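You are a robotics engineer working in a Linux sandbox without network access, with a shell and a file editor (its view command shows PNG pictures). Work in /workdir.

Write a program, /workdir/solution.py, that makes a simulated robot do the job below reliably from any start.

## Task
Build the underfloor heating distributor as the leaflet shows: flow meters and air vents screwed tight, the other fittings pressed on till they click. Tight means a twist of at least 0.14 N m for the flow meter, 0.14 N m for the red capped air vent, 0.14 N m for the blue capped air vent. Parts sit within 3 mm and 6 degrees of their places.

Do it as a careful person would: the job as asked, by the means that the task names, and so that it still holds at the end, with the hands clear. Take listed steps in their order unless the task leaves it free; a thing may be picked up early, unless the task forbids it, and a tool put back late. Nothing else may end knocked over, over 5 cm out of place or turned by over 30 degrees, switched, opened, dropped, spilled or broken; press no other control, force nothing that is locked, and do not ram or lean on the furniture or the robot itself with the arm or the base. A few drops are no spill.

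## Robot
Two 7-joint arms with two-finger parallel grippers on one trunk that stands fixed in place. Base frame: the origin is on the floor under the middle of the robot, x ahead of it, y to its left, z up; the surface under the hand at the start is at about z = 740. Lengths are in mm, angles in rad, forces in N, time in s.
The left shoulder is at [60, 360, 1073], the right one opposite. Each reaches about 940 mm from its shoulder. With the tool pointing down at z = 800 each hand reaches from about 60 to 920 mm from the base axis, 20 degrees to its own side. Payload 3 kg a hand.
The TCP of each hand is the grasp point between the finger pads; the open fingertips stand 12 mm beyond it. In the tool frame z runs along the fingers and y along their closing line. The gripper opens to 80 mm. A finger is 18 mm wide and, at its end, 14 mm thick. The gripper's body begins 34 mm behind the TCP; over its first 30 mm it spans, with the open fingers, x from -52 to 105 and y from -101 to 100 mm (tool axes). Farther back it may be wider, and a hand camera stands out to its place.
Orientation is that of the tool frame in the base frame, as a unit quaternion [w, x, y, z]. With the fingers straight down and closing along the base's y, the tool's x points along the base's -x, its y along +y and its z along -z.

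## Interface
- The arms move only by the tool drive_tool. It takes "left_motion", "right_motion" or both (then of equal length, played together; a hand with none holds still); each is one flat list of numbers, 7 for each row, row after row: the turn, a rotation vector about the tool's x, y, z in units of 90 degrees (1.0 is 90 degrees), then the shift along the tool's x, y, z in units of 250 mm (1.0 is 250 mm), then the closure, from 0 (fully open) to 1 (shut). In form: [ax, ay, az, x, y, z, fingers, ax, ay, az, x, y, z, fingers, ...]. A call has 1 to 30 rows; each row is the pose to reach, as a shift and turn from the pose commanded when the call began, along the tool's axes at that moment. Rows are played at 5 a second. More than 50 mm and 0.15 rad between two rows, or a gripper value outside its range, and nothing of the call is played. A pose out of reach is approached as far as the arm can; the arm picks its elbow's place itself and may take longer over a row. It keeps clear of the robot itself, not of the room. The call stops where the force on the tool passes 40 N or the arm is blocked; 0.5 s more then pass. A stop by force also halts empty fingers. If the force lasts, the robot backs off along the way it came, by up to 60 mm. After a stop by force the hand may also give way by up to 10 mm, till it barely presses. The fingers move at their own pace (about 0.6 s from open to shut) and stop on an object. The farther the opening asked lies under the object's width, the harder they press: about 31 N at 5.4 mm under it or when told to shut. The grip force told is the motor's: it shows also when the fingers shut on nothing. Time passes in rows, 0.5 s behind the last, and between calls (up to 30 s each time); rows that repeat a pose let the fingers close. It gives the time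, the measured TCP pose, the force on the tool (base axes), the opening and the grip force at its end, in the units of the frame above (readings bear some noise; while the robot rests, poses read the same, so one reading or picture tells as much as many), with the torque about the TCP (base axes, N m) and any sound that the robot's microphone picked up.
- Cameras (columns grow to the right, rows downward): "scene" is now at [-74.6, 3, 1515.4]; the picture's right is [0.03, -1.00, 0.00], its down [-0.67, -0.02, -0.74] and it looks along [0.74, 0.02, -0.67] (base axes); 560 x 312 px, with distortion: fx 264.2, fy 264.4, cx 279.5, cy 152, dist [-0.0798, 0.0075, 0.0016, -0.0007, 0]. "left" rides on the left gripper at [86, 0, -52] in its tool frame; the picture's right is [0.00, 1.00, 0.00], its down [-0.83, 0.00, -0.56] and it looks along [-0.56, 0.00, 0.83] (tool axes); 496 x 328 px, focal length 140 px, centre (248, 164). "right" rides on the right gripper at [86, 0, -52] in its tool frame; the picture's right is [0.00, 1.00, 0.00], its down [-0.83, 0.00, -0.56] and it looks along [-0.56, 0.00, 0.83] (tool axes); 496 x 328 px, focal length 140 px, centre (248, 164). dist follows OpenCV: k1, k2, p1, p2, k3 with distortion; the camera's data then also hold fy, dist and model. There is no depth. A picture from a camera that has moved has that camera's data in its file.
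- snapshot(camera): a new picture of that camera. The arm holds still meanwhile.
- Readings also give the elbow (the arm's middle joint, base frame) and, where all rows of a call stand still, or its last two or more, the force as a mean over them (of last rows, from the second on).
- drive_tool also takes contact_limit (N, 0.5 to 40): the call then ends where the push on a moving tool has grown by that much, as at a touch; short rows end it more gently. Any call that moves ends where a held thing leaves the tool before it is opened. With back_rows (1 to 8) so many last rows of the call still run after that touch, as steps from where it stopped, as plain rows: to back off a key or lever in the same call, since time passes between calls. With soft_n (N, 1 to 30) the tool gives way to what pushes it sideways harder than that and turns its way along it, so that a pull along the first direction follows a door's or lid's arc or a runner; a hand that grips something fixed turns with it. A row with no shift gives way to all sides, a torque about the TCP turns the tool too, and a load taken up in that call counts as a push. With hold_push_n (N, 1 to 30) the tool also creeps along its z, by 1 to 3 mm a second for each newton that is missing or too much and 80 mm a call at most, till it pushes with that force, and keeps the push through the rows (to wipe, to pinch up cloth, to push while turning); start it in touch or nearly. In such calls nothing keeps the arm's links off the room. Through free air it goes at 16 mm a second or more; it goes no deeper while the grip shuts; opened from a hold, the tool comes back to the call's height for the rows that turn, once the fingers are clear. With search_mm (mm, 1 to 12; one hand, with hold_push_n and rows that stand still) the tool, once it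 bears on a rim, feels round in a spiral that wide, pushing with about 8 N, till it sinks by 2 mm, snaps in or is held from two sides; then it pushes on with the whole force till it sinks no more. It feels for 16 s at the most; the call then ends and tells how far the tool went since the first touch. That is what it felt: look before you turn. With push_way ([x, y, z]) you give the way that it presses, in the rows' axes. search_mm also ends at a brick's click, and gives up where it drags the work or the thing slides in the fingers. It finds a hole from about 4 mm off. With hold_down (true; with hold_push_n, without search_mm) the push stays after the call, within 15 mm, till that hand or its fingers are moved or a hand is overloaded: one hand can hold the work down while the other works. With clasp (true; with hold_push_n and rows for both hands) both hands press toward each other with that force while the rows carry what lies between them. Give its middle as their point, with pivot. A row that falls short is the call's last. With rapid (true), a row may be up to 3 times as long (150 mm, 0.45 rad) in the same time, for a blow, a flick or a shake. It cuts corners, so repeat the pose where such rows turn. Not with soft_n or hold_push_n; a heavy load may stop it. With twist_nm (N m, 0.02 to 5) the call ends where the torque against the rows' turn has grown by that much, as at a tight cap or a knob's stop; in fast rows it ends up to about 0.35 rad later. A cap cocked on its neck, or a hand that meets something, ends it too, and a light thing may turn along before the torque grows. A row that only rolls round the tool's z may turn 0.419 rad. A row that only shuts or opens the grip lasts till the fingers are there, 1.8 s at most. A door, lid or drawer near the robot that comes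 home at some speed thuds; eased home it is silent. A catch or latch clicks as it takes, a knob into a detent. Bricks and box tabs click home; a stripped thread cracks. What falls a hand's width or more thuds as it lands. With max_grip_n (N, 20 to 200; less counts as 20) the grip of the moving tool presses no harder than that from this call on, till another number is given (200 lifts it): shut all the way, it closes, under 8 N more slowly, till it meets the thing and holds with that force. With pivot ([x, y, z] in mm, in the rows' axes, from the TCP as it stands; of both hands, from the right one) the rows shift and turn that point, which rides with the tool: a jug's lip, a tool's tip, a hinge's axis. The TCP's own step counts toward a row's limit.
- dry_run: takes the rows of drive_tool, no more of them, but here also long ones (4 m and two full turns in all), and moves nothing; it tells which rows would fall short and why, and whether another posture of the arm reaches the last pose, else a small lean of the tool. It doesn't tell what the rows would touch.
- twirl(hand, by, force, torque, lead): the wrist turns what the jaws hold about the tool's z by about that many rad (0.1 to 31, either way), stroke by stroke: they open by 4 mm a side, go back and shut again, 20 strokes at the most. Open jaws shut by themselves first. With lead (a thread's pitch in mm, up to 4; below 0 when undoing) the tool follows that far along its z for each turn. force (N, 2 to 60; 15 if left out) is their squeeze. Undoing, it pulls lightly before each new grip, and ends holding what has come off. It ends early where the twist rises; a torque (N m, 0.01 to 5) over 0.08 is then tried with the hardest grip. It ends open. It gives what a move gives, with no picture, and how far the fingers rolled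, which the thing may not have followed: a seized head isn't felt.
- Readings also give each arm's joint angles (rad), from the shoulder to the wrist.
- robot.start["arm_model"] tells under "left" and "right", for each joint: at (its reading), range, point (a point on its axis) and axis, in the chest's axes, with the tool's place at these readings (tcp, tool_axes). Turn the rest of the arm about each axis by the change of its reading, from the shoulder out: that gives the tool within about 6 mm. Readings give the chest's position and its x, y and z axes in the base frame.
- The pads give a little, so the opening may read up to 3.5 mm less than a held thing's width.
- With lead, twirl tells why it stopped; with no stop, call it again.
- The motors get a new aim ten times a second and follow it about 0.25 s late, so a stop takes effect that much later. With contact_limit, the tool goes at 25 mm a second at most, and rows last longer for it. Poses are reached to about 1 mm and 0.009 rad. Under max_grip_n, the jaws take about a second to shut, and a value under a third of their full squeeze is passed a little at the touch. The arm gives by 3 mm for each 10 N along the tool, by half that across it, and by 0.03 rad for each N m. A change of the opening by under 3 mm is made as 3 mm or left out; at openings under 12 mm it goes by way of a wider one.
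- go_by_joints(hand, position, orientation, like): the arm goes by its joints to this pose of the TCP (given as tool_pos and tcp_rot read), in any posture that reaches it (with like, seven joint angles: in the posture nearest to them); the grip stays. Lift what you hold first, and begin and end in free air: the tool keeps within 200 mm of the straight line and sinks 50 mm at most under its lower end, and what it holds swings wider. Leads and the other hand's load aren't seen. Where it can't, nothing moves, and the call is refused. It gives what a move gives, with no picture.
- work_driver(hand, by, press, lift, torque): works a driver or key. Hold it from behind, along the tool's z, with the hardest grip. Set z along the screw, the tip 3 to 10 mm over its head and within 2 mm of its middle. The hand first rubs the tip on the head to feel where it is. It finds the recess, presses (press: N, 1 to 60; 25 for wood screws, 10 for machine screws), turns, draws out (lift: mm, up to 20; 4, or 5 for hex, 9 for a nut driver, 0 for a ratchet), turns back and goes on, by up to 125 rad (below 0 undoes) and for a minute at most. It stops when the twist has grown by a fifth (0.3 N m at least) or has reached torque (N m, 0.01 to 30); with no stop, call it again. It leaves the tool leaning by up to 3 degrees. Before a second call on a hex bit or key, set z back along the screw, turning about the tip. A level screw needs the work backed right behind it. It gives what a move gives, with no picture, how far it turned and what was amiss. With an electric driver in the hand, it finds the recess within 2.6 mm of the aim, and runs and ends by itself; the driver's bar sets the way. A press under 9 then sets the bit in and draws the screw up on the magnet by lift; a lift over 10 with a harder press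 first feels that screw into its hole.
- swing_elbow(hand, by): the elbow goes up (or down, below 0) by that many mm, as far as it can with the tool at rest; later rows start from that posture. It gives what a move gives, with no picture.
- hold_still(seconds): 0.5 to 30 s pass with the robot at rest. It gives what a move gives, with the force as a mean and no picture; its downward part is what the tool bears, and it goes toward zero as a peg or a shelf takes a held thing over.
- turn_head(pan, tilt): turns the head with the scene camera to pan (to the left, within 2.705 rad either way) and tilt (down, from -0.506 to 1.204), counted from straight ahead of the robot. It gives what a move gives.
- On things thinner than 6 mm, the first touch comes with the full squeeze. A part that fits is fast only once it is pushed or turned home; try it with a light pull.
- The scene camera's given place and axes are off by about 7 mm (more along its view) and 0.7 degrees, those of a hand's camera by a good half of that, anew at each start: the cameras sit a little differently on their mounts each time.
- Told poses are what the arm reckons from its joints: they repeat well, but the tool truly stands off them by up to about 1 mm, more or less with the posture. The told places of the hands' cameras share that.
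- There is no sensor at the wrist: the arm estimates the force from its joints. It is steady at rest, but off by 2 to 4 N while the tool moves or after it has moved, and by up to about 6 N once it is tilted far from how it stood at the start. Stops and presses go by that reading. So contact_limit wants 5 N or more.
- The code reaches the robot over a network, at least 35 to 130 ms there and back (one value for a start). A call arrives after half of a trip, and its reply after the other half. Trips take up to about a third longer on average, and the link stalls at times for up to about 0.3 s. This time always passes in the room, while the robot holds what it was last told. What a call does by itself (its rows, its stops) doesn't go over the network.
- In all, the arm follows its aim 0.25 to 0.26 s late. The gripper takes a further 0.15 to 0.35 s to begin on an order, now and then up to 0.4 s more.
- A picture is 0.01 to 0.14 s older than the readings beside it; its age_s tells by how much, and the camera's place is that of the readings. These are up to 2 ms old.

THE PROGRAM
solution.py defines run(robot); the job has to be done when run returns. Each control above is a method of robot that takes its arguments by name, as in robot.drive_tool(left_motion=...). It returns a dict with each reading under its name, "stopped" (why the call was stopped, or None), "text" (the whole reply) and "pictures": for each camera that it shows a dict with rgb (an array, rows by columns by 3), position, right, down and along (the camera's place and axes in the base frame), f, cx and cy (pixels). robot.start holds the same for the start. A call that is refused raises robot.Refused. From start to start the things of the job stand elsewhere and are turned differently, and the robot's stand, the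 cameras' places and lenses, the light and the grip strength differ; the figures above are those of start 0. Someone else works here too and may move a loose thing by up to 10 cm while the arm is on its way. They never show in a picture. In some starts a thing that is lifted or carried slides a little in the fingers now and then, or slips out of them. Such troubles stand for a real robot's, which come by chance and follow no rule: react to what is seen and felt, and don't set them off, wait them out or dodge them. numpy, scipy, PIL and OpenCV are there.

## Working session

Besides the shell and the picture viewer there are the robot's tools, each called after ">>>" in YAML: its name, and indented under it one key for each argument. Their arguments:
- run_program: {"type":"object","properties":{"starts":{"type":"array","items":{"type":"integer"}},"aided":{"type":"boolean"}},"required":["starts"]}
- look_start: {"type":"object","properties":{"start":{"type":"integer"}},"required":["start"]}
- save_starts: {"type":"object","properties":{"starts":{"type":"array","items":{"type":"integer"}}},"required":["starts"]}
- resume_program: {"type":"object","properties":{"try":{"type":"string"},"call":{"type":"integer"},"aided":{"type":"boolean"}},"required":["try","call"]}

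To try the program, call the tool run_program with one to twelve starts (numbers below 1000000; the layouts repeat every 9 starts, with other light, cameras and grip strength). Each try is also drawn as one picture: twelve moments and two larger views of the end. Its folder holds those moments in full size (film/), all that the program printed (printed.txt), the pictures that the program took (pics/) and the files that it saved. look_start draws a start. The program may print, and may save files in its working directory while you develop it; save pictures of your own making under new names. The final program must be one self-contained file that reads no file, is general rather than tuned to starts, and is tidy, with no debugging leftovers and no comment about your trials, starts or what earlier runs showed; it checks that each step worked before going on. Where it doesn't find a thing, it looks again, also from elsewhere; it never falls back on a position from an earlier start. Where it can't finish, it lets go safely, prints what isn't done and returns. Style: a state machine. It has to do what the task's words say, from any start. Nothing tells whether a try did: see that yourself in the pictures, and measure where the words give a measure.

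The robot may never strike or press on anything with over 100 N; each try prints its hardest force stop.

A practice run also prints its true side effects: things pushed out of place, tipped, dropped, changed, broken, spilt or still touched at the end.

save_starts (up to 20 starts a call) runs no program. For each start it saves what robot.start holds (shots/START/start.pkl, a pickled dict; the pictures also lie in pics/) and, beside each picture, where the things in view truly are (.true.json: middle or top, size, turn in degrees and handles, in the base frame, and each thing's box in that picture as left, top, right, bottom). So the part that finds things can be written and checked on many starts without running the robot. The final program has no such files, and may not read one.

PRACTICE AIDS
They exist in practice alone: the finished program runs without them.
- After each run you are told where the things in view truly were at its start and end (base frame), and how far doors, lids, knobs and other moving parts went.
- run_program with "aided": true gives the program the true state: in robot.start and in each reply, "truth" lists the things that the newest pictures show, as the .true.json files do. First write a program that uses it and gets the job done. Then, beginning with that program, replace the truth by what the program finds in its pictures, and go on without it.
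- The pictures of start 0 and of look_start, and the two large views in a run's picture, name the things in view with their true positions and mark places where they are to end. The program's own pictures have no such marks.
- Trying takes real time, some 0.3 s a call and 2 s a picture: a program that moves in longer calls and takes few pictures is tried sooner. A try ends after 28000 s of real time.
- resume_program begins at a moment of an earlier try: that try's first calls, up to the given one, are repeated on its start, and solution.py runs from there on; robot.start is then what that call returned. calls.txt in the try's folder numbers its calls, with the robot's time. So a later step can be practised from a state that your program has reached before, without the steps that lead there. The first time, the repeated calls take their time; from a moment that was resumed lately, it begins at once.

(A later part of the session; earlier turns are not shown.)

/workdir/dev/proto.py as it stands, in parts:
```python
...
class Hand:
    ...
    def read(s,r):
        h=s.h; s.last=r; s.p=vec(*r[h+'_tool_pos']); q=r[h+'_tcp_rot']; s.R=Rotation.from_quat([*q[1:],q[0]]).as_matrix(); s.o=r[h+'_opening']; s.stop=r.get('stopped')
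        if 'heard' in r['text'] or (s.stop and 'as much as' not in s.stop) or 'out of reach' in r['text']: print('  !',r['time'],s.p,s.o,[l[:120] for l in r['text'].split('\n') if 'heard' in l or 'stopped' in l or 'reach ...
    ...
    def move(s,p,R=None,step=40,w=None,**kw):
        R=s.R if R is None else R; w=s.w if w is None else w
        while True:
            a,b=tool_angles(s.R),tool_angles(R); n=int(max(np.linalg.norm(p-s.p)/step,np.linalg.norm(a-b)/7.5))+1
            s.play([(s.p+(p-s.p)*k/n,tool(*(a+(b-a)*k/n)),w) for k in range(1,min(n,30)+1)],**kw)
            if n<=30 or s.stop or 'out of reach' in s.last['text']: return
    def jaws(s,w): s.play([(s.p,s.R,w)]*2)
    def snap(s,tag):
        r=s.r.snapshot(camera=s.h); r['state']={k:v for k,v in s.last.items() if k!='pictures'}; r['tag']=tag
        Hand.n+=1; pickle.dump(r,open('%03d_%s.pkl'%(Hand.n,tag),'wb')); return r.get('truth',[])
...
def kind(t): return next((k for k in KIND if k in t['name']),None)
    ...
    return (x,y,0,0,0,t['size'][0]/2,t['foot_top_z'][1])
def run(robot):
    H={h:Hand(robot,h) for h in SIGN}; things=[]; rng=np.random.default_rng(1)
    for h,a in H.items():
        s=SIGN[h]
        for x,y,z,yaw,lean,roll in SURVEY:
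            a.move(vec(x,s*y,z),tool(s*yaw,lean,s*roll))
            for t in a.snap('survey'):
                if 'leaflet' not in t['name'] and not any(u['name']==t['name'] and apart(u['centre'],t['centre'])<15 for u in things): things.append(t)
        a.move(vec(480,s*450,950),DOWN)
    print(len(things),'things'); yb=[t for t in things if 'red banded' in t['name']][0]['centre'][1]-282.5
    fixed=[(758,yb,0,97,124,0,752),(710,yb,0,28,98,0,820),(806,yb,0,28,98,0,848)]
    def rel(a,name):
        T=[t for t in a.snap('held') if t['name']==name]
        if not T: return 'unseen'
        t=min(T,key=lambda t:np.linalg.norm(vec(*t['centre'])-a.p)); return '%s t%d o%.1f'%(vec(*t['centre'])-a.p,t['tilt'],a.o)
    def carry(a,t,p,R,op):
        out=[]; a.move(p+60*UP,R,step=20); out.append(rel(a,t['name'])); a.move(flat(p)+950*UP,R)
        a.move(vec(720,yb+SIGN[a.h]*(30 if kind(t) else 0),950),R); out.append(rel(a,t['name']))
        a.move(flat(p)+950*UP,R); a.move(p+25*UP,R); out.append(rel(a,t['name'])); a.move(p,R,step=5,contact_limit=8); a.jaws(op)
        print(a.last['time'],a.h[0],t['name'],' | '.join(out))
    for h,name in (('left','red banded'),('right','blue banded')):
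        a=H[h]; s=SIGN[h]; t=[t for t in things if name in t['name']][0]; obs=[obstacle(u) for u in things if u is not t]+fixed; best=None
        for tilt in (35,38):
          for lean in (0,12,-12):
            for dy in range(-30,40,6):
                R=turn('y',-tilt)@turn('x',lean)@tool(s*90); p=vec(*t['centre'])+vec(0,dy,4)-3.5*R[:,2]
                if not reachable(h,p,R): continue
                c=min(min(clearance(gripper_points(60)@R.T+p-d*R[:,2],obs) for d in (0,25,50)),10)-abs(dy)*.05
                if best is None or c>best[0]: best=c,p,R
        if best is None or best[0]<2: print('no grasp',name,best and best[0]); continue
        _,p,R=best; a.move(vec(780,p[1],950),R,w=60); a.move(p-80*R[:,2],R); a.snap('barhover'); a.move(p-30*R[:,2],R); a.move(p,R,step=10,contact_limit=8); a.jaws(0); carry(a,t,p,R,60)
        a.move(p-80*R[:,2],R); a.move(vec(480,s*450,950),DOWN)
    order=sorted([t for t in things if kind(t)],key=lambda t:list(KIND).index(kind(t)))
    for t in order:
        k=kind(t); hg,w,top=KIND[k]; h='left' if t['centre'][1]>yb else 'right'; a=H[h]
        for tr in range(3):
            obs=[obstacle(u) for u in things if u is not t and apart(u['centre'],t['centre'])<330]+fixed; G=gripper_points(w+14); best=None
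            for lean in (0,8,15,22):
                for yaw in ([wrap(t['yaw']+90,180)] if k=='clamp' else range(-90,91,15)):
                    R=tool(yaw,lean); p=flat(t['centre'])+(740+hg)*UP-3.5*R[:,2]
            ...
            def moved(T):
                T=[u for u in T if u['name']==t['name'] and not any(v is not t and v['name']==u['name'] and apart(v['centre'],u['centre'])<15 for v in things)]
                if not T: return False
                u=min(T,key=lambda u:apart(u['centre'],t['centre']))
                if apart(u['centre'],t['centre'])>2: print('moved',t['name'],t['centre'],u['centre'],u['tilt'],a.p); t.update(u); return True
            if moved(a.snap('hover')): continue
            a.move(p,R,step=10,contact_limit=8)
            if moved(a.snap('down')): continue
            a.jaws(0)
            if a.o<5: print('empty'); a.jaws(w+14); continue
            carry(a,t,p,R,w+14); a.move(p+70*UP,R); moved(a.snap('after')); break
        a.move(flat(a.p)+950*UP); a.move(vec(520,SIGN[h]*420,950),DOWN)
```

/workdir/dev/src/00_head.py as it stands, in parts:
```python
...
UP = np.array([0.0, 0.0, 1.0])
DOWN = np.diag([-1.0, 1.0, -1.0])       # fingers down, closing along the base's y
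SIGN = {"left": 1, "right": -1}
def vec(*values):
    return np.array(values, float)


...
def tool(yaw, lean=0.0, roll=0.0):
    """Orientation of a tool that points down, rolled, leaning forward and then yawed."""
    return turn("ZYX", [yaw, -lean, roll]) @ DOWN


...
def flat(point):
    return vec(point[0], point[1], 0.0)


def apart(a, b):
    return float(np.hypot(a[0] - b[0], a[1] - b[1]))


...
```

View /workdir/runs/020_start1/film.png

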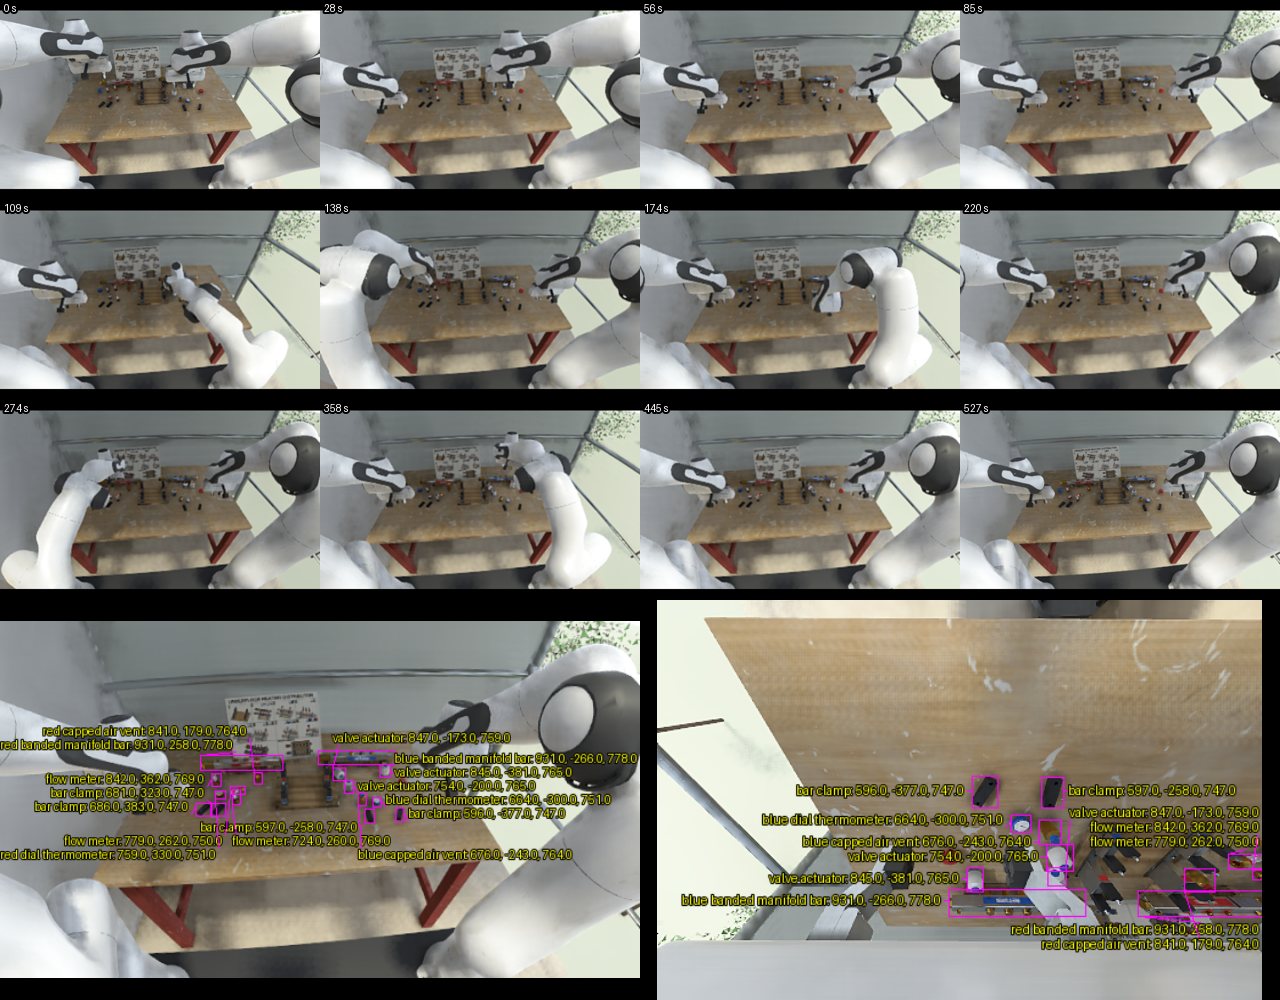

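```bash
cd /workdir; python3 - <<'EOF'
s=open('dev/proto.py').read()
open('dev/protolib.py','w').write(s[:s.index('def run(robot)')])
EOF
cat > dev/e10.py <<'EOF'
def run(robot):
    a=Hand(robot,'right'); a.w=0
    for k in range(12):
        a.move(a.p+6*UP,step=6.5)
        t=[t for t in a.snap('s') if 'blue capped' in t['name']][0]
        print(a.last['time'],a.p,a.o,a.last['right_finger_force'],vec(*t['centre'])-a.p,t['tilt'])
        if a.o<5: break
EOF
cat dev/src/00_head.py dev/protolib.py dev/e10.py > solution.py
```

```text
(no output)
```

>>> resume_program:
  try: "020_start1"
  call: 316
  aided: true

```text
start 1: the program ran to its end; ended at 436 s after 14 calls; force stops 0; side effects: none; picture: runs/021_start1/film.png
truly, at the start (base frame, mm): red banded manifold bar middle [930.0, 258.0, 778.0], turned -90.0 degrees; blue banded manifold bar middle [930.0, -267.0, 778.0], turned -90.0 degrees; bar clamp middle [681.0, 322.0, 747.0], turned -118.0 degrees; bar clamp middle [687.0, 383.0, 747.0], turned -119.0 degrees; bar clamp middle [598.0, -257.0, 747.0], turned -86.0 degrees; bar clamp middle [596.0, -377.0, 747.0], turned -115.0 degrees; flow meter middle [724.0, 259.0, 769.0], turned -112.0 degrees; flow meter middle [860.0, 299.0, 769.0], turned -88.0 degrees; flow meter middle [841.0, 362.0, 769.0], turned -109.0 degrees; valve actuator middle [754.0, -202.0, 765.0], turned -108.0 degrees; valve actuator middle [839.0, -314.0, 765.0], turned -112.0 degrees; valve actuator middle [843.0, -381.0, 765.0], turned -66.0 degrees; red capped air vent middle [841.0, 179.0, 764.0], turned -54.0 degrees; blue capped air vent middle [676.0, -242.0, 764.0], turned -112.0 degrees; red dial thermometer middle [759.0, 330.0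, 751.0], turned -90.0 degrees; blue dial thermometer middle [664.0, -300.0, 751.0], turned -83.0 degrees
truly, at the end (base frame, mm): red banded manifold bar middle [931.0, 258.0, 778.0], turned -90.0 degrees; blue banded manifold bar middle [931.0, -266.0, 778.0], turned -90.0 degrees; bar clamp middle [681.0, 323.0, 747.0], turned -118.0 degrees; bar clamp middle [686.0, 383.0, 747.0], turned -119.0 degrees; bar clamp middle [597.0, -258.0, 747.0], turned -86.0 degrees; bar clamp middle [596.0, -377.0, 747.0], turned -115.0 degrees; flow meter middle [724.0, 260.0, 769.0], turned -110.0 degrees; flow meter middle [779.0, 262.0, 750.0], turned 29.0 degrees; flow meter middle [842.0, 362.0, 769.0], turned -109.0 degrees; valve actuator middle [754.0, -200.0, 765.0], turned -108.0 degrees; valve actuator middle [847.0, -173.0, 759.0], turned -66.0 degrees; valve actuator middle [845.0, -381.0, 765.0], turned -75.0 degrees; red capped air vent middle [841.0, 179.0, 764.0], turned -54.0 degrees; blue capped air vent middle [676.0, -243.0, 764.0], turned -106.0 degrees; red dial thermometer middle [759.0, 330.0, 751.0], turned -90.0 degrees; blue dial thermometer middle [664.0, -300.0, 751.0], turned -83.0 degrees
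430.3 [ 674.8 -242.3  772.7] 28.3 44.9 [ 0.2  0.3 -3.7] 0
431.3 [ 674.8 -242.5  779.8] 28.3 45.3 [ 0.2  0.5 -3.8] 0
432.3 [ 674.7 -242.4  785.4] 28.3 45.3 [ 0.3  0.4 -3.4] 0
433.2 [ 674.8 -242.6  791.6] 28.3 45.1 [ 0.2  0.6 -3.6] 0
434.2 [ 674.6 -242.6  797.9] 28.3 45.3 [ 0.4  0.6 -3.9] 0
435.1 [ 674.5 -242.5  803.8] 19.3 0.0 [  1.5  -0.5 -39.8] 0
  ! 435.7 [ 674.5 -242.6  803.8] 0.0 ['stopped in row 1 (right hand): the held thing left the tool; the commanded pose is now the measured one']
435.7 [ 674.5 -242.6  803.8] 0.0 30.9 [  1.5  -0.4 -39.8] 0
```

```bash
cd /workdir
python3 - <<'EOF'
s=open('dev/proto.py').read()
a=s.index("    def carry("); b=s.index("    for h,name in (('left','red banded')")
s=s[:a]+'''    def carry(a,t,p,R,op):
        out=[]; o0=a.o; hi=880 if kind(t) else 900; mid=vec(720 if kind(t) else 790,yb+SIGN[a.h]*(130 if kind(t) else 60),hi+20)
        for q,st,look in ((p+50*UP,25,1),(flat(p)+hi*UP,40,0),(mid,40,1),(flat(p)+hi*UP,40,0),(p+25*UP,25,1),(p,5,0)):
            a.move(q,R,step=st,**({'contact_limit':8} if st==5 else {}))
            if look: out.append(rel(a,t['name']))
            if abs(a.o-o0)>3:
                a.jaws(op); a.move(flat(a.p)+930*UP); robot.hold_still(seconds=1.5); a.move(vec(min(a.p[0],760),a.p[1],930),DOWN)
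                T=[u for u in a.snap('lost') if u['name']==t['name'] and not any(v is not t and v['name']==u['name'] and apart(v['centre'],u['centre'])<15 for v in things)]
                print('LOST',t['name'],t['centre'],'towards',q,[(u['centre'],u['tilt']) for u in T])
                if T:
                    t.update(T[0]); c=t['centre']
                    for yaw in (-50,50):
                        a.move(vec(min(c[0],800),np.clip(c[1]*SIGN[a.h],-50,600)*SIGN[a.h],890),tool(yaw,10)); a.snap('lying')
                return False
        a.jaws(op); print(int(a.last['time']),a.h[0],t['name'][:14],' | '.join(out)); return True
'''+s[b:]
s=s.replace("carry(a,t,p,R,60)\n        a.move(p-80*R[:,2],R); a.move(","\n        if carry(a,t,p,R,60): a.move(p-80*R[:,2],R)\n        a.move(flat(a.p)+950*UP); a.move(")
s=s.replace("carry(a,t,p,R,w+14); a.move(p+70*UP,R); moved(a.snap('after')); break","\n            if carry(a,t,p,R,w+14): a.move(p+70*UP,R)\n            break")
s=s.replace("if best is None or best[0]<2: print('no grasp',name","if best is None or best[0]<0: print('no grasp',name")
s=s.replace("print(len(things),'things')","print(len(things),'things')")
s=s.replace("return '%s t%d o%.1f'%(vec(*t['centre'])-a.p,t['tilt'],a.o)","return '%.0f %.0f %.0f t%d'%(*(vec(*t['centre'])-a.p),t['tilt'])")
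s=s.replace("a.jaws(0)\n            if a.o<5","a.jaws(0); force.append(a.last[h+'_finger_force'])\n            if a.o<5").replace("things=[];","things=[]; force=[];")
s+="    print('grip',np.median(force))\n"
open('dev/proto.py','w').write(s)
EOF
cat dev/src/00_head.py dev/proto.py > solution.py; python3 -m py_compile solution.py
```

```text
(no output)
```

>>> run_program:
  starts: [3,4,5,6,7,8,9,10]
  aided: true

```text
start 3: the program ran to its end; ended at 361 s after 294 calls; force stops 0; side effects: none; picture: runs/022_start3/film.png
truly, at the start (base frame, mm): red banded manifold bar middle [930.0, 359.0, 778.0], turned -90.0 degrees; blue banded manifold bar middle [930.0, -166.0, 778.0], turned -90.0 degrees; bar clamp middle [603.0, 346.0, 747.0], turned -96.0 degrees; bar clamp middle [619.0, 510.0, 747.0], turned -128.0 degrees; bar clamp middle [670.0, -271.0, 747.0], turned -117.0 degrees; bar clamp middle [586.0, -233.0, 747.0], turned -111.0 degrees; flow meter middle [779.0, 284.0, 769.0], turned -128.0 degrees; flow meter middle [859.0, 424.0, 769.0], turned -93.0 degrees; flow meter middle [857.0, 494.0, 769.0], turned -92.0 degrees; valve actuator middle [824.0, -140.0, 765.0], turned -105.0 degrees; valve actuator middle [764.0, -112.0, 765.0], turned -85.0 degrees; valve actuator middle [833.0, -206.0, 765.0], turned -116.0 degrees; red capped air vent middle [822.0, 215.0, 764.0], turned -112.0 degrees; blue capped air vent middle [692.0, -182.0, 764.0], turned -65.0 degrees; red dial thermometer middle [700.0, 393.0, 751.0], turned -84.0 degrees; blue dial thermometer middle [758.0, -223.0, 751.0], turned -122.0 degrees
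truly, at the end (base frame, mm): red banded manifold bar middle [808.0, 127.0, 844.0], turned -90.0 degrees; blue banded manifold bar middle [930.0, -166.0, 778.0], turned -90.0 degrees; bar clamp middle [603.0, 346.0, 747.0], turned -96.0 degrees; bar clamp middle [619.0, 510.0, 747.0], turned -128.0 degrees; bar clamp middle [670.0, -271.0, 747.0], turned -117.0 degrees; bar clamp middle [586.0, -232.0, 747.0], turned -111.0 degrees; flow meter middle [779.0, 284.0, 769.0], turned -128.0 degrees; flow meter middle [855.0, 428.0, 769.0], turned -90.0 degrees; flow meter middle [857.0, 494.0, 769.0], turned -90.0 degrees; valve actuator middle [856.0, -84.0, 765.0], turned -98.0 degrees; valve actuator middle [764.0, -112.0, 765.0], turned -85.0 degrees; valve actuator middle [832.0, -207.0, 765.0], turned -116.0 degrees; red capped air vent middle [822.0, 215.0, 764.0], turned -112.0 degrees; blue capped air vent middle [692.0, -181.0, 764.0], turned -66.0 degrees; red dial thermometer middle [700.0, 392.0, 751.0], turned -85.0 degrees; blue dial thermometer middle [757.0, -223.0, 751.0], turned -122.0 degrees
16 things
  ! 67.4 [789.  136.8 920.6] 0.0 ['stopped in row 7 (left hand): the held thing left the tool; the commanded pose is now the measured one']
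LOST red banded manifold bar [930.0, 359.0, 778.0] towards [790.  136.5 920. ] [([808.0, 130.0, 844.0], 18)]
no grasp blue banded -17.816542480425994
102 l bar clamp 0 0 -9 t0 | -0 -1 -9 t0 | 0 -0 -9 t1
125 l bar clamp 1 -2 -10 t0 | 1 -1 -10 t0 | 1 -0 -12 t0
147 r bar clamp 0 0 -10 t0 | 0 0 -12 t1 | -0 -0 -12 t0
170 r bar clamp 1 -0 -10 t1 | 0 -0 -10 t0 | 0 0 -11 t0
no grasp flow meter [779.0, 284.0, 769.0] -18.247981960704227
199 l flow meter -0 0 -13 t0 | -1 1 -13 t5 | -2 1 -14 t7
227 l flow meter 0 -0 -12 t0 | 1 0 -13 t0 | 0 -1 -12 t0
moved valve actuator [824.0, -140.0, 765.0] [854.0, -87.0, 766.0] 0 [ 823.8 -138.5  825.8]
no grasp valve actuator [854.0, -87.0, 766.0] -7.3354916526578915
260 r valve actuator 1 1 -10 t0 | 0 0 -11 t0 | 0 1 -10 t0
285 r valve actuator 1 0 -8 t0 | -0 1 -9 t0 | 0 0 -10 t0
no grasp red capped air vent [822.0, 215.0, 764.0] -17.669383462769375
311 r blue capped ai 1 0 -5 t0 | 0 -0 -5 t0 | -0 1 -5 t0
333 l red dial therm 1 0 -7 t0 | 1 0 -7 t0 | 2 1 -8 t0
356 r blue dial ther -0 0 -8 t0 | 0 0 -8 t0 | -0 1 -8 t0
grip 33.0

start 4: the program ran to its end; ended at 432 s after 356 calls; force stops 0; side effects: none; picture: runs/022_start4/film.png
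truly, at the start (base frame, mm): red banded manifold bar middle [930.0, 258.0, 778.0], turned -90.0 degrees; blue banded manifold bar middle [930.0, -267.0, 778.0], turned -90.0 degrees; bar clamp middle [693.0, 241.0, 747.0], turned -122.0 degrees; bar clamp middle [655.0, 434.0, 747.0], turned -52.0 degrees; bar clamp middle [579.0, -348.0, 747.0], turned -97.0 degrees; bar clamp middle [748.0, -493.0, 747.0], turned -92.0 degrees; flow meter middle [774.0, 130.0, 769.0], turned -94.0 degrees; flow meter middle [799.0, 226.0, 769.0], turned -103.0 degrees; flow meter middle [836.0, 350.0, 769.0], turned -71.0 degrees; valve actuator middle [775.0, -258.0, 765.0], turned -103.0 degrees; valve actuator middle [839.0, -257.0, 765.0], turned -92.0 degrees; valve actuator middle [860.0, -363.0, 765.0], turned -75.0 degrees; red capped air vent middle [718.0, 168.0, 764.0], turned -60.0 degrees; blue capped air vent middle [753.0, -177.0, 764.0], turned -114.0 degrees; red dial thermometer middle [705.0, 305.0, 751.0], turned -86.0 degrees; blue dial thermometer middle [698.0, -322.0, 751.0], turned -120.0 degrees
truly, at the end (base frame, mm): 
16 things
72 l red banded man 2 -13 -6 t0 | 2 -13 -6 t0 | 1 -13 -6 t0
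100 r blue banded ma 2 30 -7 t0 | 2 30 -6 t1 | 1 30 -6 t1
122 l bar clamp 0 0 -10 t1 | 1 0 -9 t1 | 0 -0 -9 t1
145 l bar clamp 0 0 -9 t1 | 0 0 -10 t0 | 1 0 -9 t1
168 r bar clamp -0 1 -10 t0 | -1 0 -10 t0 | -0 -0 -10 t0
190 r bar clamp 2 -0 -10 t0 | 2 0 -12 t0 | 1 -0 -12 t0
212 l flow meter 0 -1 -11 t1 | -0 -0 -11 t0 | -0 -0 -11 t0
234 l flow meter 2 -1 -11 t0 | 1 -0 -11 t0 | 1 -0 -11 t0
258 l flow meter 1 0 -11 t1 | 1 0 -12 t0 | 1 0 -11 t0
283 r valve actuator -0 0 -10 t0 | -0 0 -10 t0 | -0 0 -10 t1
310 r valve actuator 1 -0 -9 t1 | 0 0 -9 t1 | 1 1 -10 t0
336 r valve actuator 1 -0 -10 t1 | 1 -0 -9 t1 | 1 0 -10 t0
361 l red capped air -0 -1 -4 t1 | 0 -1 -4 t0 | 0 -0 -4 t1
383 r blue capped ai -0 1 -4 t0 | 0 1 -4 t0 | -1 0 -3 t0
LOST red dial thermometer [705.0, 305.0, 751.0] towards [704.8 305.4 808.5] []
427 r blue dial ther unseen | unseen | unseen
grip 30.9

start 5: the program ran to its end; ended at 397 s after 328 calls; force stops 0; side effects: none; picture: runs/022_start5/film.png
truly, at the start (base frame, mm): red banded manifold bar middle [930.0, 258.0, 778.0], turned -90.0 degrees; blue banded manifold bar middle [930.0, -267.0, 778.0], turned -90.0 degrees; bar clamp middle [742.0, 324.0, 747.0], turned -109.0 degrees; bar clamp middle [566.0, 419.0, 747.0], turned -61.0 degrees; bar clamp middle [783.0, -399.0, 747.0], turned -89.0 degrees; bar clamp middle [701.0, -395.0, 747.0], turned -80.0 degrees; flow meter middle [790.0, 252.0, 769.0], turned -107.0 degrees; flow meter middle [730.0, 264.0, 769.0], turned -115.0 degrees; flow meter middle [844.0, 387.0, 769.0], turned -98.0 degrees; valve actuator middle [825.0, -209.0, 765.0], turned -83.0 degrees; valve actuator middle [855.0, -295.0, 765.0], turned -77.0 degrees; valve actuator middle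 [848.0, -357.0, 765.0], turned -98.0 degrees; red capped air vent middle [770.0, 170.0, 764.0], turned -123.0 degrees; blue capped air vent middle [702.0, -276.0, 764.0], turned -104.0 degrees; red dial thermometer middle [824.0, 323.0, 751.0], turned -114.0 degrees; blue dial thermometer middle [639.0, -331.0, 751.0], turned -110.0 degrees
truly, at the end (base frame, mm): red banded manifold bar middle [930.0, 258.0, 778.0], turned -90.0 degrees; blue banded manifold bar middle [930.0, -267.0, 778.0], turned -90.0 degrees; bar clamp middle [742.0, 324.0, 747.0], turned -109.0 degrees; bar clamp middle [566.0, 419.0, 747.0], turned -61.0 degrees; bar clamp middle [783.0, -399.0, 747.0], turned -89.0 degrees; bar clamp middle [702.0, -394.0, 747.0], turned -80.0 degrees; flow meter middle [789.0, 252.0, 769.0], turned -107.0 degrees; flow meter middle [730.0, 264.0, 769.0], turned -116.0 degrees; flow meter middle [844.0, 386.0, 769.0], turned -99.0 degrees; valve actuator middle [825.0, -209.0, 765.0], turned -83.0 degrees; valve actuator middle [855.0, -296.0, 765.0], turned -77.0 degrees; valve actuator middle [848.0, -357.0, 765.0], turned -98.0 degrees; red capped air vent middle [739.0, 125.0, 764.0], turned -123.0 degrees; blue capped air vent middle [702.0, -276.0, 764.0], turned -104.0 degrees; red dial thermometer middle [824.0, 323.0, 751.0], turned -121.0 degrees; blue dial thermometer middle [639.0, -331.0, 751.0], turned -111.0 degrees
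17 things
no grasp red banded -1.8174854297955334
no grasp blue banded -4.980067587565058
no grasp bar clamp [742.0, 324.0, 747.0] -1.341174691152699
75 l bar clamp 1 0 -10 t0 | 0 0 -13 t0 | 1 -0 -13 t0
97 r bar clamp 1 -0 -10 t1 | 1 0 -12 t0 | 1 -0 -12 t1
119 r bar clamp 1 0 -10 t0 | 2 0 -9 t0 | 1 0 -10 t0
142 l flow meter -1 -0 -11 t0 | -0 -0 -11 t0 | -0 -0 -11 t0
166 l flow meter 0 -1 -12 t0 | 0 -1 -12 t0 | 0 -1 -13 t0
192 l flow meter 1 -1 -12 t1 | 0 -2 -11 t0 | 2 -1 -11 t0
215 r valve actuator 0 0 -10 t0 | 0 0 -10 t1 | 1 0 -10 t1
240 r valve actuator 1 -1 -10 t0 | 2 -1 -10 t0 | 1 -1 -10 t0
265 r valve actuator 1 1 -10 t0 | 1 1 -10 t0 | 2 0 -9 t0
  ! 283.2 [764.1 161.8 882.2] 0.0 ['heard: thud', 'stopped in row 3 (left hand): the held thing left the tool; the commanded pose is now the measured one']
LOST red capped air vent [770.0, 170.0, 764.0] towards [770. 170. 880.] [([739.0, 125.0, 764.0], 0)]
319 r blue capped ai 1 -2 -4 t0 | 1 -3 -4 t1 | 0 -2 -4 t0
344 l red dial therm 1 0 -8 t1 | 1 0 -8 t0 | 0 -0 -8 t0
368 r blue dial ther -1 -1 -8 t0 | -1 0 -8 t0 | 0 -0 -7 t0
392 r red handwheel unseen | unseen | unseen
grip 31.1

start 6: the program ran to its end; ended at 413 s after 331 calls; force stops 0; side effects: none; picture: runs/022_start6/film.png
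truly, at the start (base frame, mm): red banded manifold bar middle [930.0, 258.0, 778.0], turned -90.0 degrees; blue banded manifold bar middle [930.0, -267.0, 778.0], turned -90.0 degrees; bar clamp middle [764.0, 291.0, 747.0], turned -62.0 degrees; bar clamp middle [582.0, 432.0, 747.0], turned -127.0 degrees; bar clamp middle [580.0, -295.0, 747.0], turned -69.0 degrees; bar clamp middle [578.0, -406.0, 747.0], turned -124.0 degrees; flow meter middle [767.0, 219.0, 769.0], turned -110.0 degrees; flow meter middle [858.0, 240.0, 769.0], turned -117.0 degrees; flow meter middle [834.0, 345.0, 769.0], turned -95.0 degrees; valve actuator middle [845.0, -200.0, 765.0], turned -102.0 degrees; valve actuator middle [851.0, -265.0, 765.0], turned -65.0 degrees; valve actuator middle [845.0, -428.0, 765.0], turned -97.0 degrees; red capped air vent middle [638.0, 108.0, 764.0], turned -112.0 degrees; blue capped air vent middle [686.0, -231.0, 764.0], turned -82.0 degrees; red dial thermometer middle [683.0, 310.0, 751.0], turned -118.0 degrees; blue dial thermometer middle [801.0, -346.0, 751.0], turned -85.0 degrees
truly, at the end (base frame, mm): red banded manifold bar middle [930.0, 258.0, 778.0], turned -90.0 degrees; blue banded manifold bar middle [930.0, -267.0, 778.0], turned -90.0 degrees; bar clamp middle [764.0, 291.0, 747.0], turned -62.0 degrees; bar clamp middle [583.0, 433.0, 747.0], turned -127.0 degrees; bar clamp middle [580.0, -295.0, 747.0], turned -69.0 degrees; bar clamp middle [557.0, -480.0, 747.0], turned -135.0 degrees; flow meter middle [768.0, 221.0, 769.0], turned -111.0 degrees; flow meter middle [858.0, 241.0, 769.0], turned -120.0 degrees; flow meter middle [833.0, 346.0, 769.0], turned -96.0 degrees; valve actuator middle [844.0, -199.0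, 765.0], turned -102.0 degrees; valve actuator middle [849.0, -265.0, 765.0], turned -65.0 degrees; valve actuator middle [845.0, -428.0, 765.0], turned -97.0 degrees; red capped air vent middle [638.0, 108.0, 764.0], turned -112.0 degrees; blue capped air vent middle [686.0, -230.0, 764.0], turned -81.0 degrees; red dial thermometer middle [683.0, 310.0, 751.0], turned -119.0 degrees; blue dial thermometer middle [801.0, -345.0, 751.0], turned -85.0 degrees
16 things
78 l red banded man 2 -35 -6 t1 | 2 -35 -5 t1 | 2 -36 -5 t0
no grasp blue banded -0.6394508916472113
no grasp bar clamp [764.0, 291.0, 747.0] -0.6061239569829633
105 l bar clamp 1 1 -10 t0 | 2 -1 -9 t0 | 1 0 -10 t0
127 r bar clamp 1 1 -10 t0 | 1 0 -12 t0 | 0 0 -13 t0
moved bar clamp [578.0, -406.0, 747.0] [563.0, -461.0, 747.0] 0 [ 577.9 -404.7  789.4]
moved bar clamp [563.0, -461.0, 747.0] [557.0, -479.0, 747.0] 0 [ 562.1 -461.8  788.6]
160 r bar clamp 2 -1 -10 t0 | 1 -1 -10 t0 | 2 -1 -10 t0
183 l flow meter 1 1 -11 t0 | 1 -0 -11 t1 | 0 2 -12 t0
207 l flow meter 0 1 -12 t0 | 1 0 -12 t1 | 0 0 -11 t0
235 l flow meter 0 1 -12 t0 | 1 2 -12 t0 | 1 1 -12 t1
259 r valve actuator -0 1 -9 t1 | -0 -0 -9 t0 | 0 0 -9 t1
285 r valve actuator -0 0 -10 t0 | -0 0 -10 t0 | -1 -1 -10 t1
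313 r valve actuator 0 0 -10 t0 | 0 1 -9 t0 | 0 1 -10 t0
337 l red capped air 1 -0 -4 t1 | 2 -0 -5 t0 | 1 -0 -5 t0
361 r blue capped ai 0 1 -4 t0 | 1 1 -4 t0 | 1 1 -5 t0
383 l red dial therm 1 1 -6 t1 | 1 2 -6 t1 | 1 1 -7 t1
407 r blue dial ther 1 0 -7 t0 | 2 0 -7 t0 | 2 1 -8 t0
grip 30.1

start 7: the program ran to its end; ended at 365 s after 304 calls; force stops 0; side effects: none; picture: runs/022_start7/film.png
truly, at the start (base frame, mm): red banded manifold bar middle [930.0, 258.0, 778.0], turned -90.0 degrees; blue banded manifold bar middle [930.0, -267.0, 778.0], turned -90.0 degrees; bar clamp middle [678.0, 255.0, 747.0], turned -105.0 degrees; bar clamp middle [561.0, 316.0, 747.0], turned -100.0 degrees; bar clamp middle [664.0, -356.0, 747.0], turned -87.0 degrees; bar clamp middle [692.0, -464.0, 747.0], turned -107.0 degrees; flow meter middle [785.0, 197.0, 769.0], turned -87.0 degrees; flow meter middle [839.0, 266.0, 769.0], turned -88.0 degrees; flow meter middle [837.0, 429.0, 769.0], turned -113.0 degrees; valve actuator middle [832.0, -167.0, 765.0], turned -94.0 degrees; valve actuator middle [732.0, -240.0, 765.0], turned -126.0 degrees; valve actuator middle [844.0, -259.0, 765.0], turned -117.0 degrees; red capped air vent middle [726.0, 188.0, 764.0], turned -122.0 degrees; blue capped air vent middle [662.0, -228.0, 764.0], turned -115.0 degrees; red dial thermometer middle [781.0, 316.0, 751.0], turned -105.0 degrees; blue dial thermometer middle [777.0, -330.0, 751.0], turned -106.0 degrees
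truly, at the end (base frame, mm): red banded manifold bar middle [930.0, 258.0, 778.0], turned -90.0 degrees; blue banded manifold bar middle [930.0, -267.0, 778.0], turned -90.0 degrees; bar clamp middle [678.0, 255.0, 747.0], turned -105.0 degrees; bar clamp middle [560.0, 316.0, 747.0], turned -101.0 degrees; bar clamp middle [664.0, -355.0, 747.0], turned -87.0 degrees; bar clamp middle [691.0, -464.0, 747.0], turned -107.0 degrees; flow meter middle [785.0, 196.0, 769.0], turned -90.0 degrees; flow meter middle [838.0, 265.0, 769.0], turned -88.0 degrees; flow meter middle [836.0, 428.0, 769.0], turned -112.0 degrees; valve actuator middle [832.0, -167.0, 765.0], turned -94.0 degrees; valve actuator middle [732.0, -240.0, 765.0], turned -127.0 degrees; valve actuator middle [845.0, -259.0, 765.0], turned -117.0 degrees; red capped air vent middle [725.0, 187.0, 764.0], turned -122.0 degrees; blue capped air vent middle [662.0, -228.0, 764.0], turned -115.0 degrees; red dial thermometer middle [781.0, 316.0, 751.0], turned -105.0 degrees; blue dial thermometer middle [777.0, -330.0, 751.0], turned -106.0 degrees
16 things
no grasp red banded -5.078660751701407
no grasp blue banded -0.16253366262235147
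71 l bar clamp 1 -1 -10 t0 | 1 -1 -10 t1 | 0 -0 -10 t0
92 l bar clamp 0 -0 -9 t0 | -1 -1 -10 t0 | 0 -0 -10 t0
114 r bar clamp 1 0 -9 t0 | 1 -1 -9 t0 | 1 0 -10 t0
138 r bar clamp 1 -0 -9 t1 | 0 -0 -10 t0 | 1 -0 -10 t0
161 l flow meter 0 0 -12 t1 | -0 -1 -13 t0 | 0 -1 -12 t0
187 l flow meter 0 -0 -12 t1 | 1 0 -12 t0 | 1 -0 -11 t0
212 l flow meter 1 -1 -12 t1 | 0 -1 -11 t0 | 0 -2 -12 t1
no grasp valve actuator [832.0, -167.0, 765.0] 0.3983086027413745
237 r valve actuator 1 0 -10 t0 | 0 0 -10 t0 | -0 -0 -10 t0
261 r valve actuator 1 1 -10 t0 | 1 1 -9 t0 | 1 0 -10 t0
288 l red capped air 0 -0 -5 t0 | 0 -1 -4 t0 | 0 -1 -4 t0
311 r blue capped ai 0 -1 -4 t1 | 0 -0 -4 t0 | -0 -1 -4 t0
334 l red dial therm -0 -1 -6 t1 | -0 -1 -7 t1 | -0 -0 -8 t1
360 r blue dial ther 1 -1 -7 t0 | 1 -1 -7 t0 | 1 -0 -8 t0
grip 32.8

start 8: the program ran to its end; ended at 463 s after 368 calls; force stops 0; side effects: none; picture: runs/022_start8/film.png
truly, at the start (base frame, mm): red banded manifold bar middle [930.0, 259.0, 778.0], turned -90.0 degrees; blue banded manifold bar middle [930.0, -266.0, 778.0], turned -90.0 degrees; bar clamp middle [569.0, 225.0, 747.0], turned -102.0 degrees; bar clamp middle [817.0, 460.0, 747.0], turned -93.0 degrees; bar clamp middle [568.0, -323.0, 747.0], turned -70.0 degrees; bar clamp middle [653.0, -423.0, 747.0], turned -96.0 degrees; flow meter middle [818.0, 161.0, 769.0], turned -94.0 degrees; flow meter middle [835.0, 232.0, 769.0], turned -86.0 degrees; flow meter middle [847.0, 401.0, 769.0], turned -98.0 degrees; valve actuator middle [787.0, -183.0, 765.0], turned -91.0 degrees; valve actuator middle [815.0, -255.0, 765.0], turned -72.0 degrees; valve actuator middle [837.0, -432.0, 765.0], turned -69.0 degrees; red capped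 air vent middle [734.0, 199.0, 764.0], turned -97.0 degrees; blue capped air vent middle [693.0, -243.0, 764.0], turned -90.0 degrees; red dial thermometer middle [853.0, 289.0, 751.0], turned -61.0 degrees; blue dial thermometer middle [772.0, -330.0, 751.0], turned -102.0 degrees
truly, at the end (base frame, mm): red banded manifold bar middle [1047.0, 261.0, 760.0], turned -102.0 degrees; blue banded manifold bar middle [941.0, -256.0, 765.0], turned -116.0 degrees; bar clamp middle [569.0, 225.0, 747.0], turned -103.0 degrees; bar clamp middle [817.0, 460.0, 747.0], turned -93.0 degrees; bar clamp middle [568.0, -323.0, 747.0], turned -70.0 degrees; bar clamp middle [654.0, -424.0, 747.0], turned -96.0 degrees; flow meter middle [818.0, 160.0, 769.0], turned -94.0 degrees; flow meter middle [835.0, 232.0, 769.0], turned -85.0 degrees; flow meter middle [847.0, 401.0, 769.0], turned -99.0 degrees; valve actuator middle [786.0, -183.0, 765.0], turned -90.0 degrees; valve actuator middle [815.0, -255.0, 765.0], turned -72.0 degrees; valve actuator middle [837.0, -432.0, 765.0], turned -70.0 degrees; red capped air vent middle [734.0, 199.0, 764.0], turned -96.0 degrees; blue capped air vent middle [690.0, -243.0, 764.0], turned -86.0 degrees; red dial thermometer middle [853.0, 288.0, 751.0], turned -61.0 degrees; blue dial thermometer middle [773.0, -330.0, 751.0], turned -104.0 degrees
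16 things
  ! 65.4 [928.8 277.5 901.6] 0.0 ['stopped in row 2 (left hand): the held thing left the tool; the commanded pose is now the measured one']
LOST red banded manifold bar [930.0, 259.0, 778.0] towards [928. 277. 900.] [([1047.0, 261.0, 760.0], 90)]
  ! 95.7 [ 859.4 -190.   911.9] 0.0 ['stopped in row 4 (right hand): the held thing left the tool; the commanded pose is now the measured one']
LOST blue banded manifold bar [930.0, -266.0, 778.0] towards [790.  -83.5 920. ] [([941.0, -256.0, 765.0], 98)]
133 l bar clamp 0 0 -10 t0 | 0 -0 -10 t0 | -0 1 -10 t0
158 l bar clamp 2 0 -9 t0 | 2 0 -9 t0 | 2 -0 -10 t0
180 r bar clamp 1 0 -10 t0 | 0 0 -10 t0 | 1 0 -11 t0
202 r bar clamp 1 0 -11 t0 | 2 0 -11 t0 | 2 -0 -10 t0
225 l flow meter -0 -1 -10 t0 | -1 -2 -10 t0 | 0 -1 -10 t0
251 l flow meter 0 -0 -11 t0 | 0 -1 -12 t0 | 1 0 -13 t0
277 l flow meter 1 1 -11 t0 | 2 -0 -11 t0 | 1 0 -11 t0
301 r valve actuator 0 0 -24 t1 | 0 1 -24 t0 | 0 2 -24 t0
326 r valve actuator 1 -0 -9 t0 | -0 1 -9 t0 | 0 -0 -9 t0
353 r valve actuator 0 1 -10 t0 | 0 1 -10 t0 | 0 1 -11 t0
377 l red capped air 1 -1 -4 t0 | 1 -1 -4 t0 | 1 0 -4 t0
moved blue capped air vent [693.0, -243.0, 764.0] [690.0, -243.0, 764.0] 0 [ 692.6 -243.6  824.4]
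406 r blue capped ai 0 1 -4 t0 | 0 1 -4 t0 | -0 1 -4 t0
433 l red dial therm 1 -2 -5 t0 | 1 -2 -5 t0 | 1 -3 -6 t0
458 r blue dial ther 2 0 -8 t1 | 2 0 -8 t1 | 2 -0 -8 t1
grip 44.95

start 9: the program ran to its end; ended at 419 s after 317 calls; force stops 0; side effects: none; picture: runs/022_start9/film.png
truly, at the start (base frame, mm): red banded manifold bar middle [930.0, 258.0, 778.0], turned -90.0 degrees; blue banded manifold bar middle [930.0, -267.0, 778.0], turned -90.0 degrees; bar clamp middle [566.0, 288.0, 747.0], turned -123.0 degrees; bar clamp middle [606.0, 342.0, 747.0], turned -94.0 degrees; bar clamp middle [598.0, -376.0, 747.0], turned -52.0 degrees; bar clamp middle [744.0, -388.0, 747.0], turned -95.0 degrees; flow meter middle [729.0, 214.0, 769.0], turned -76.0 degrees; flow meter middle [835.0, 234.0, 769.0], turned -120.0 degrees; flow meter middle [856.0, 337.0, 769.0], turned -126.0 degrees; valve actuator middle [847.0, -238.0, 765.0], turned -81.0 degrees; valve actuator middle [746.0, -205.0, 765.0], turned -112.0 degrees; valve actuator middle [857.0, -348.0, 765.0], turned -60.0 degrees; red capped air vent middle [764.0, 160.0, 764.0], turned -65.0 degrees; blue capped air vent middle [833.0, -167.0, 764.0], turned -117.0 degrees; red dial thermometer middle [730.0, 291.0, 751.0], turned -97.0 degrees; blue dial thermometer middle [734.0, -290.0, 751.0], turned -63.0 degrees
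truly, at the end (base frame, mm): red banded manifold bar middle [929.0, 258.0, 778.0], turned -90.0 degrees; blue banded manifold bar middle [806.0, -62.0, 844.0], turned -90.0 degrees; bar clamp middle [567.0, 287.0, 747.0], turned -123.0 degrees; bar clamp middle [523.0, 345.0, 747.0], turned -94.0 degrees; bar clamp middle [598.0, -377.0, 747.0], turned -52.0 degrees; bar clamp middle [745.0, -391.0, 747.0], turned -96.0 degrees; flow meter middle [728.0, 214.0, 769.0], turned -77.0 degrees; flow meter middle [836.0, 234.0, 769.0], turned -120.0 degrees; flow meter middle [856.0, 337.0, 769.0], turned -123.0 degrees; valve actuator middle [847.0, -238.0, 765.0], turned -81.0 degrees; valve actuator middle [746.0, -205.0, 765.0], turned -112.0 degrees; valve actuator middle [871.0, -372.0, 765.0], turned -80.0 degrees; red capped air vent middle [764.0, 161.0, 764.0], turned -65.0 degrees; blue capped air vent middle [833.0, -167.0, 764.0], turned -117.0 degrees; red dial thermometer middle [730.0, 290.0, 751.0], turned -97.0 degrees; blue dial thermometer middle [721.0, -279.0, 755.0], turned -66.0 degrees
16 things
81 l red banded man 1 -17 -5 t2 | 1 -17 -4 t2 | 1 -18 -5 t2
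  ! 101.7 [790.7 -83.1 921.2] 0.0 ['stopped in row 7 (right hand): the held thing left the tool; the commanded pose is now the measured one']
LOST blue banded manifold bar [930.0, -267.0, 778.0] towards [790.  -84.5 920. ] [([806.0, -63.0, 844.0], 29)]
141 l bar clamp 1 -2 -11 t0 | 1 -1 -11 t0 | 0 -1 -11 t0
moved bar clamp [606.0, 342.0, 747.0] [546.0, 344.0, 747.0] 0 [606.4 342.  789.6]
moved bar clamp [546.0, 344.0, 747.0] [524.0, 345.0, 747.0] 0 [544.7 344.5 789. ]
174 l bar clamp 0 0 -11 t1 | 0 -1 -9 t0 | -0 0 -10 t0
198 r bar clamp -0 -0 -10 t0 | 0 0 -10 t0 | 0 -1 -10 t0
222 r bar clamp 1 -0 -10 t0 | 0 -0 -13 t1 | 0 -1 -12 t1
247 l flow meter -1 -0 -11 t1 | -1 -0 -10 t0 | -1 0 -11 t0
270 l flow meter 0 0 -13 t0 | 0 -0 -13 t0 | 0 -0 -13 t0
299 l flow meter 1 -0 -13 t0 | 1 -0 -12 t0 | 0 -0 -12 t0
no grasp valve actuator [847.0, -238.0, 765.0] -15.4167393200821
no grasp valve actuator [746.0, -205.0, 765.0] -2.4703471545218
330 r valve actuator 0 -1 -9 t0 | 4 -4 -9 t36 | 3 -4 -9 t21
358 l red capped air 0 -0 -4 t0 | -1 -1 -3 t0 | 0 0 -3 t0
no grasp blue capped air vent [833.0, -167.0, 764.0] -18.734919592895995
386 l red dial therm 1 -2 -7 t1 | -1 -1 -7 t0 | -0 -1 -8 t0
  ! 402.5 [ 733.7 -291.2  808.6] 0.0 ['stopped in row 2 (right hand): the held thing left the tool; the commanded pose is now the measured one']
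LOST blue dial thermometer [734.0, -290.0, 751.0] towards [ 733.1 -290.9  808.2] [([721.0, -279.0, 755.0], 60)]
grip 38.1

start 10: the program ran to its end; ended at 461 s after 366 calls; force stops 0; side effects: none; picture: runs/022_start10/film.png
truly, at the start (base frame, mm): red banded manifold bar middle [930.0, 258.0, 778.0], turned -90.0 degrees; blue banded manifold bar middle [930.0, -267.0, 778.0], turned -90.0 degrees; bar clamp middle [681.0, 322.0, 747.0], turned -118.0 degrees; bar clamp middle [687.0, 383.0, 747.0], turned -119.0 degrees; bar clamp middle [598.0, -257.0, 747.0], turned -86.0 degrees; bar clamp middle [596.0, -377.0, 747.0], turned -115.0 degrees; flow meter middle [724.0, 259.0, 769.0], turned -112.0 degrees; flow meter middle [860.0, 299.0, 769.0], turned -88.0 degrees; flow meter middle [841.0, 362.0, 769.0], turned -109.0 degrees; valve actuator middle [754.0, -202.0, 765.0], turned -108.0 degrees; valve actuator middle [839.0, -314.0, 765.0], turned -112.0 degrees; valve actuator middle [843.0, -381.0, 765.0], turned -66.0 degrees; red capped air vent middle [841.0, 179.0, 764.0], turned -54.0 degrees; blue capped air vent middle [676.0, -242.0, 764.0], turned -112.0 degrees; red dial thermometer middle [759.0, 330.0, 751.0], turned -90.0 degrees; blue dial thermometer middle [664.0, -300.0, 751.0], turned -83.0 degrees
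truly, at the end (base frame, mm): red banded manifold bar middle [1008.0, 260.0, 760.0], turned -103.0 degrees; blue banded manifold bar middle [930.0, -266.0, 778.0], turned -90.0 degrees; bar clamp middle [682.0, 321.0, 747.0], turned -118.0 degrees; bar clamp middle [687.0, 382.0, 747.0], turned -119.0 degrees; bar clamp middle [598.0, -256.0, 747.0], turned -86.0 degrees; bar clamp middle [596.0, -377.0, 747.0], turned -115.0 degrees; flow meter middle [724.0, 258.0, 769.0], turned -121.0 degrees; flow meter middle [861.0, 301.0, 769.0], turned -89.0 degrees; flow meter middle [842.0, 362.0, 769.0], turned -109.0 degrees; valve actuator middle [753.0, -201.0, 765.0], turned -108.0 degrees; valve actuator middle [839.0, -316.0, 765.0], turned -112.0 degrees; valve actuator middle [843.0, -379.0, 765.0], turned -67.0 degrees; red capped air vent middle [841.0, 178.0, 764.0], turned -54.0 degrees; blue capped air vent middle [676.0, -242.0, 764.0], turned -111.0 degrees; red dial thermometer middle [760.0, 331.0, 751.0], turned -90.0 degrees; blue dial thermometer middle [664.0, -301.0, 751.0], turned -83.0 degrees
16 things
  ! 72.6 [928.3 256.6 810.4] 0.0 ['stopped in row 4 (left hand): the held thing left the tool; the commanded pose is now the measured one']
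LOST red banded manifold bar [930.0, 258.0, 778.0] towards [928.  257.3 809.8] [([1008.0, 260.0, 760.0], 90)]
112 r blue banded ma 1 -6 -6 t0 | 2 -6 -7 t4 | 2 -6 -7 t4
135 l bar clamp 1 -1 -10 t0 | 1 -1 -10 t0 | 2 0 -11 t0
157 l bar clamp 1 -0 -10 t1 | 2 -0 -10 t0 | 1 0 -10 t0
179 r bar clamp 0 0 -10 t1 | 0 1 -11 t0 | 0 0 -11 t0
205 r bar clamp -0 -0 -10 t0 | 1 1 -10 t0 | 1 0 -11 t0
229 l flow meter 0 0 -11 t1 | 0 -1 -21 t1 | 0 -1 -20 t1
256 l flow meter 0 0 -12 t0 | 1 -0 -12 t1 | 1 -0 -12 t0
282 l flow meter 0 0 -12 t0 | 1 0 -13 t0 | 0 1 -13 t0
306 r valve actuator 0 2 -10 t0 | 1 2 -9 t0 | 0 2 -10 t0
330 r valve actuator 1 -1 -10 t1 | 1 -1 -11 t0 | 1 -1 -10 t0
357 r valve actuator 1 1 -11 t0 | 0 2 -11 t1 | 1 1 -11 t0
383 l red capped air 1 -0 -3 t0 | 1 0 -3 t0 | 1 0 -3 t0
408 r blue capped ai 0 1 -4 t0 | 1 1 -4 t0 | 0 2 -3 t0
431 l red dial therm 2 1 -8 t1 | 2 0 -8 t0 | 2 1 -8 t0
455 r blue dial ther -0 1 -7 t0 | 0 1 -8 t1 | 0 1 -8 t0
grip 30.0
```

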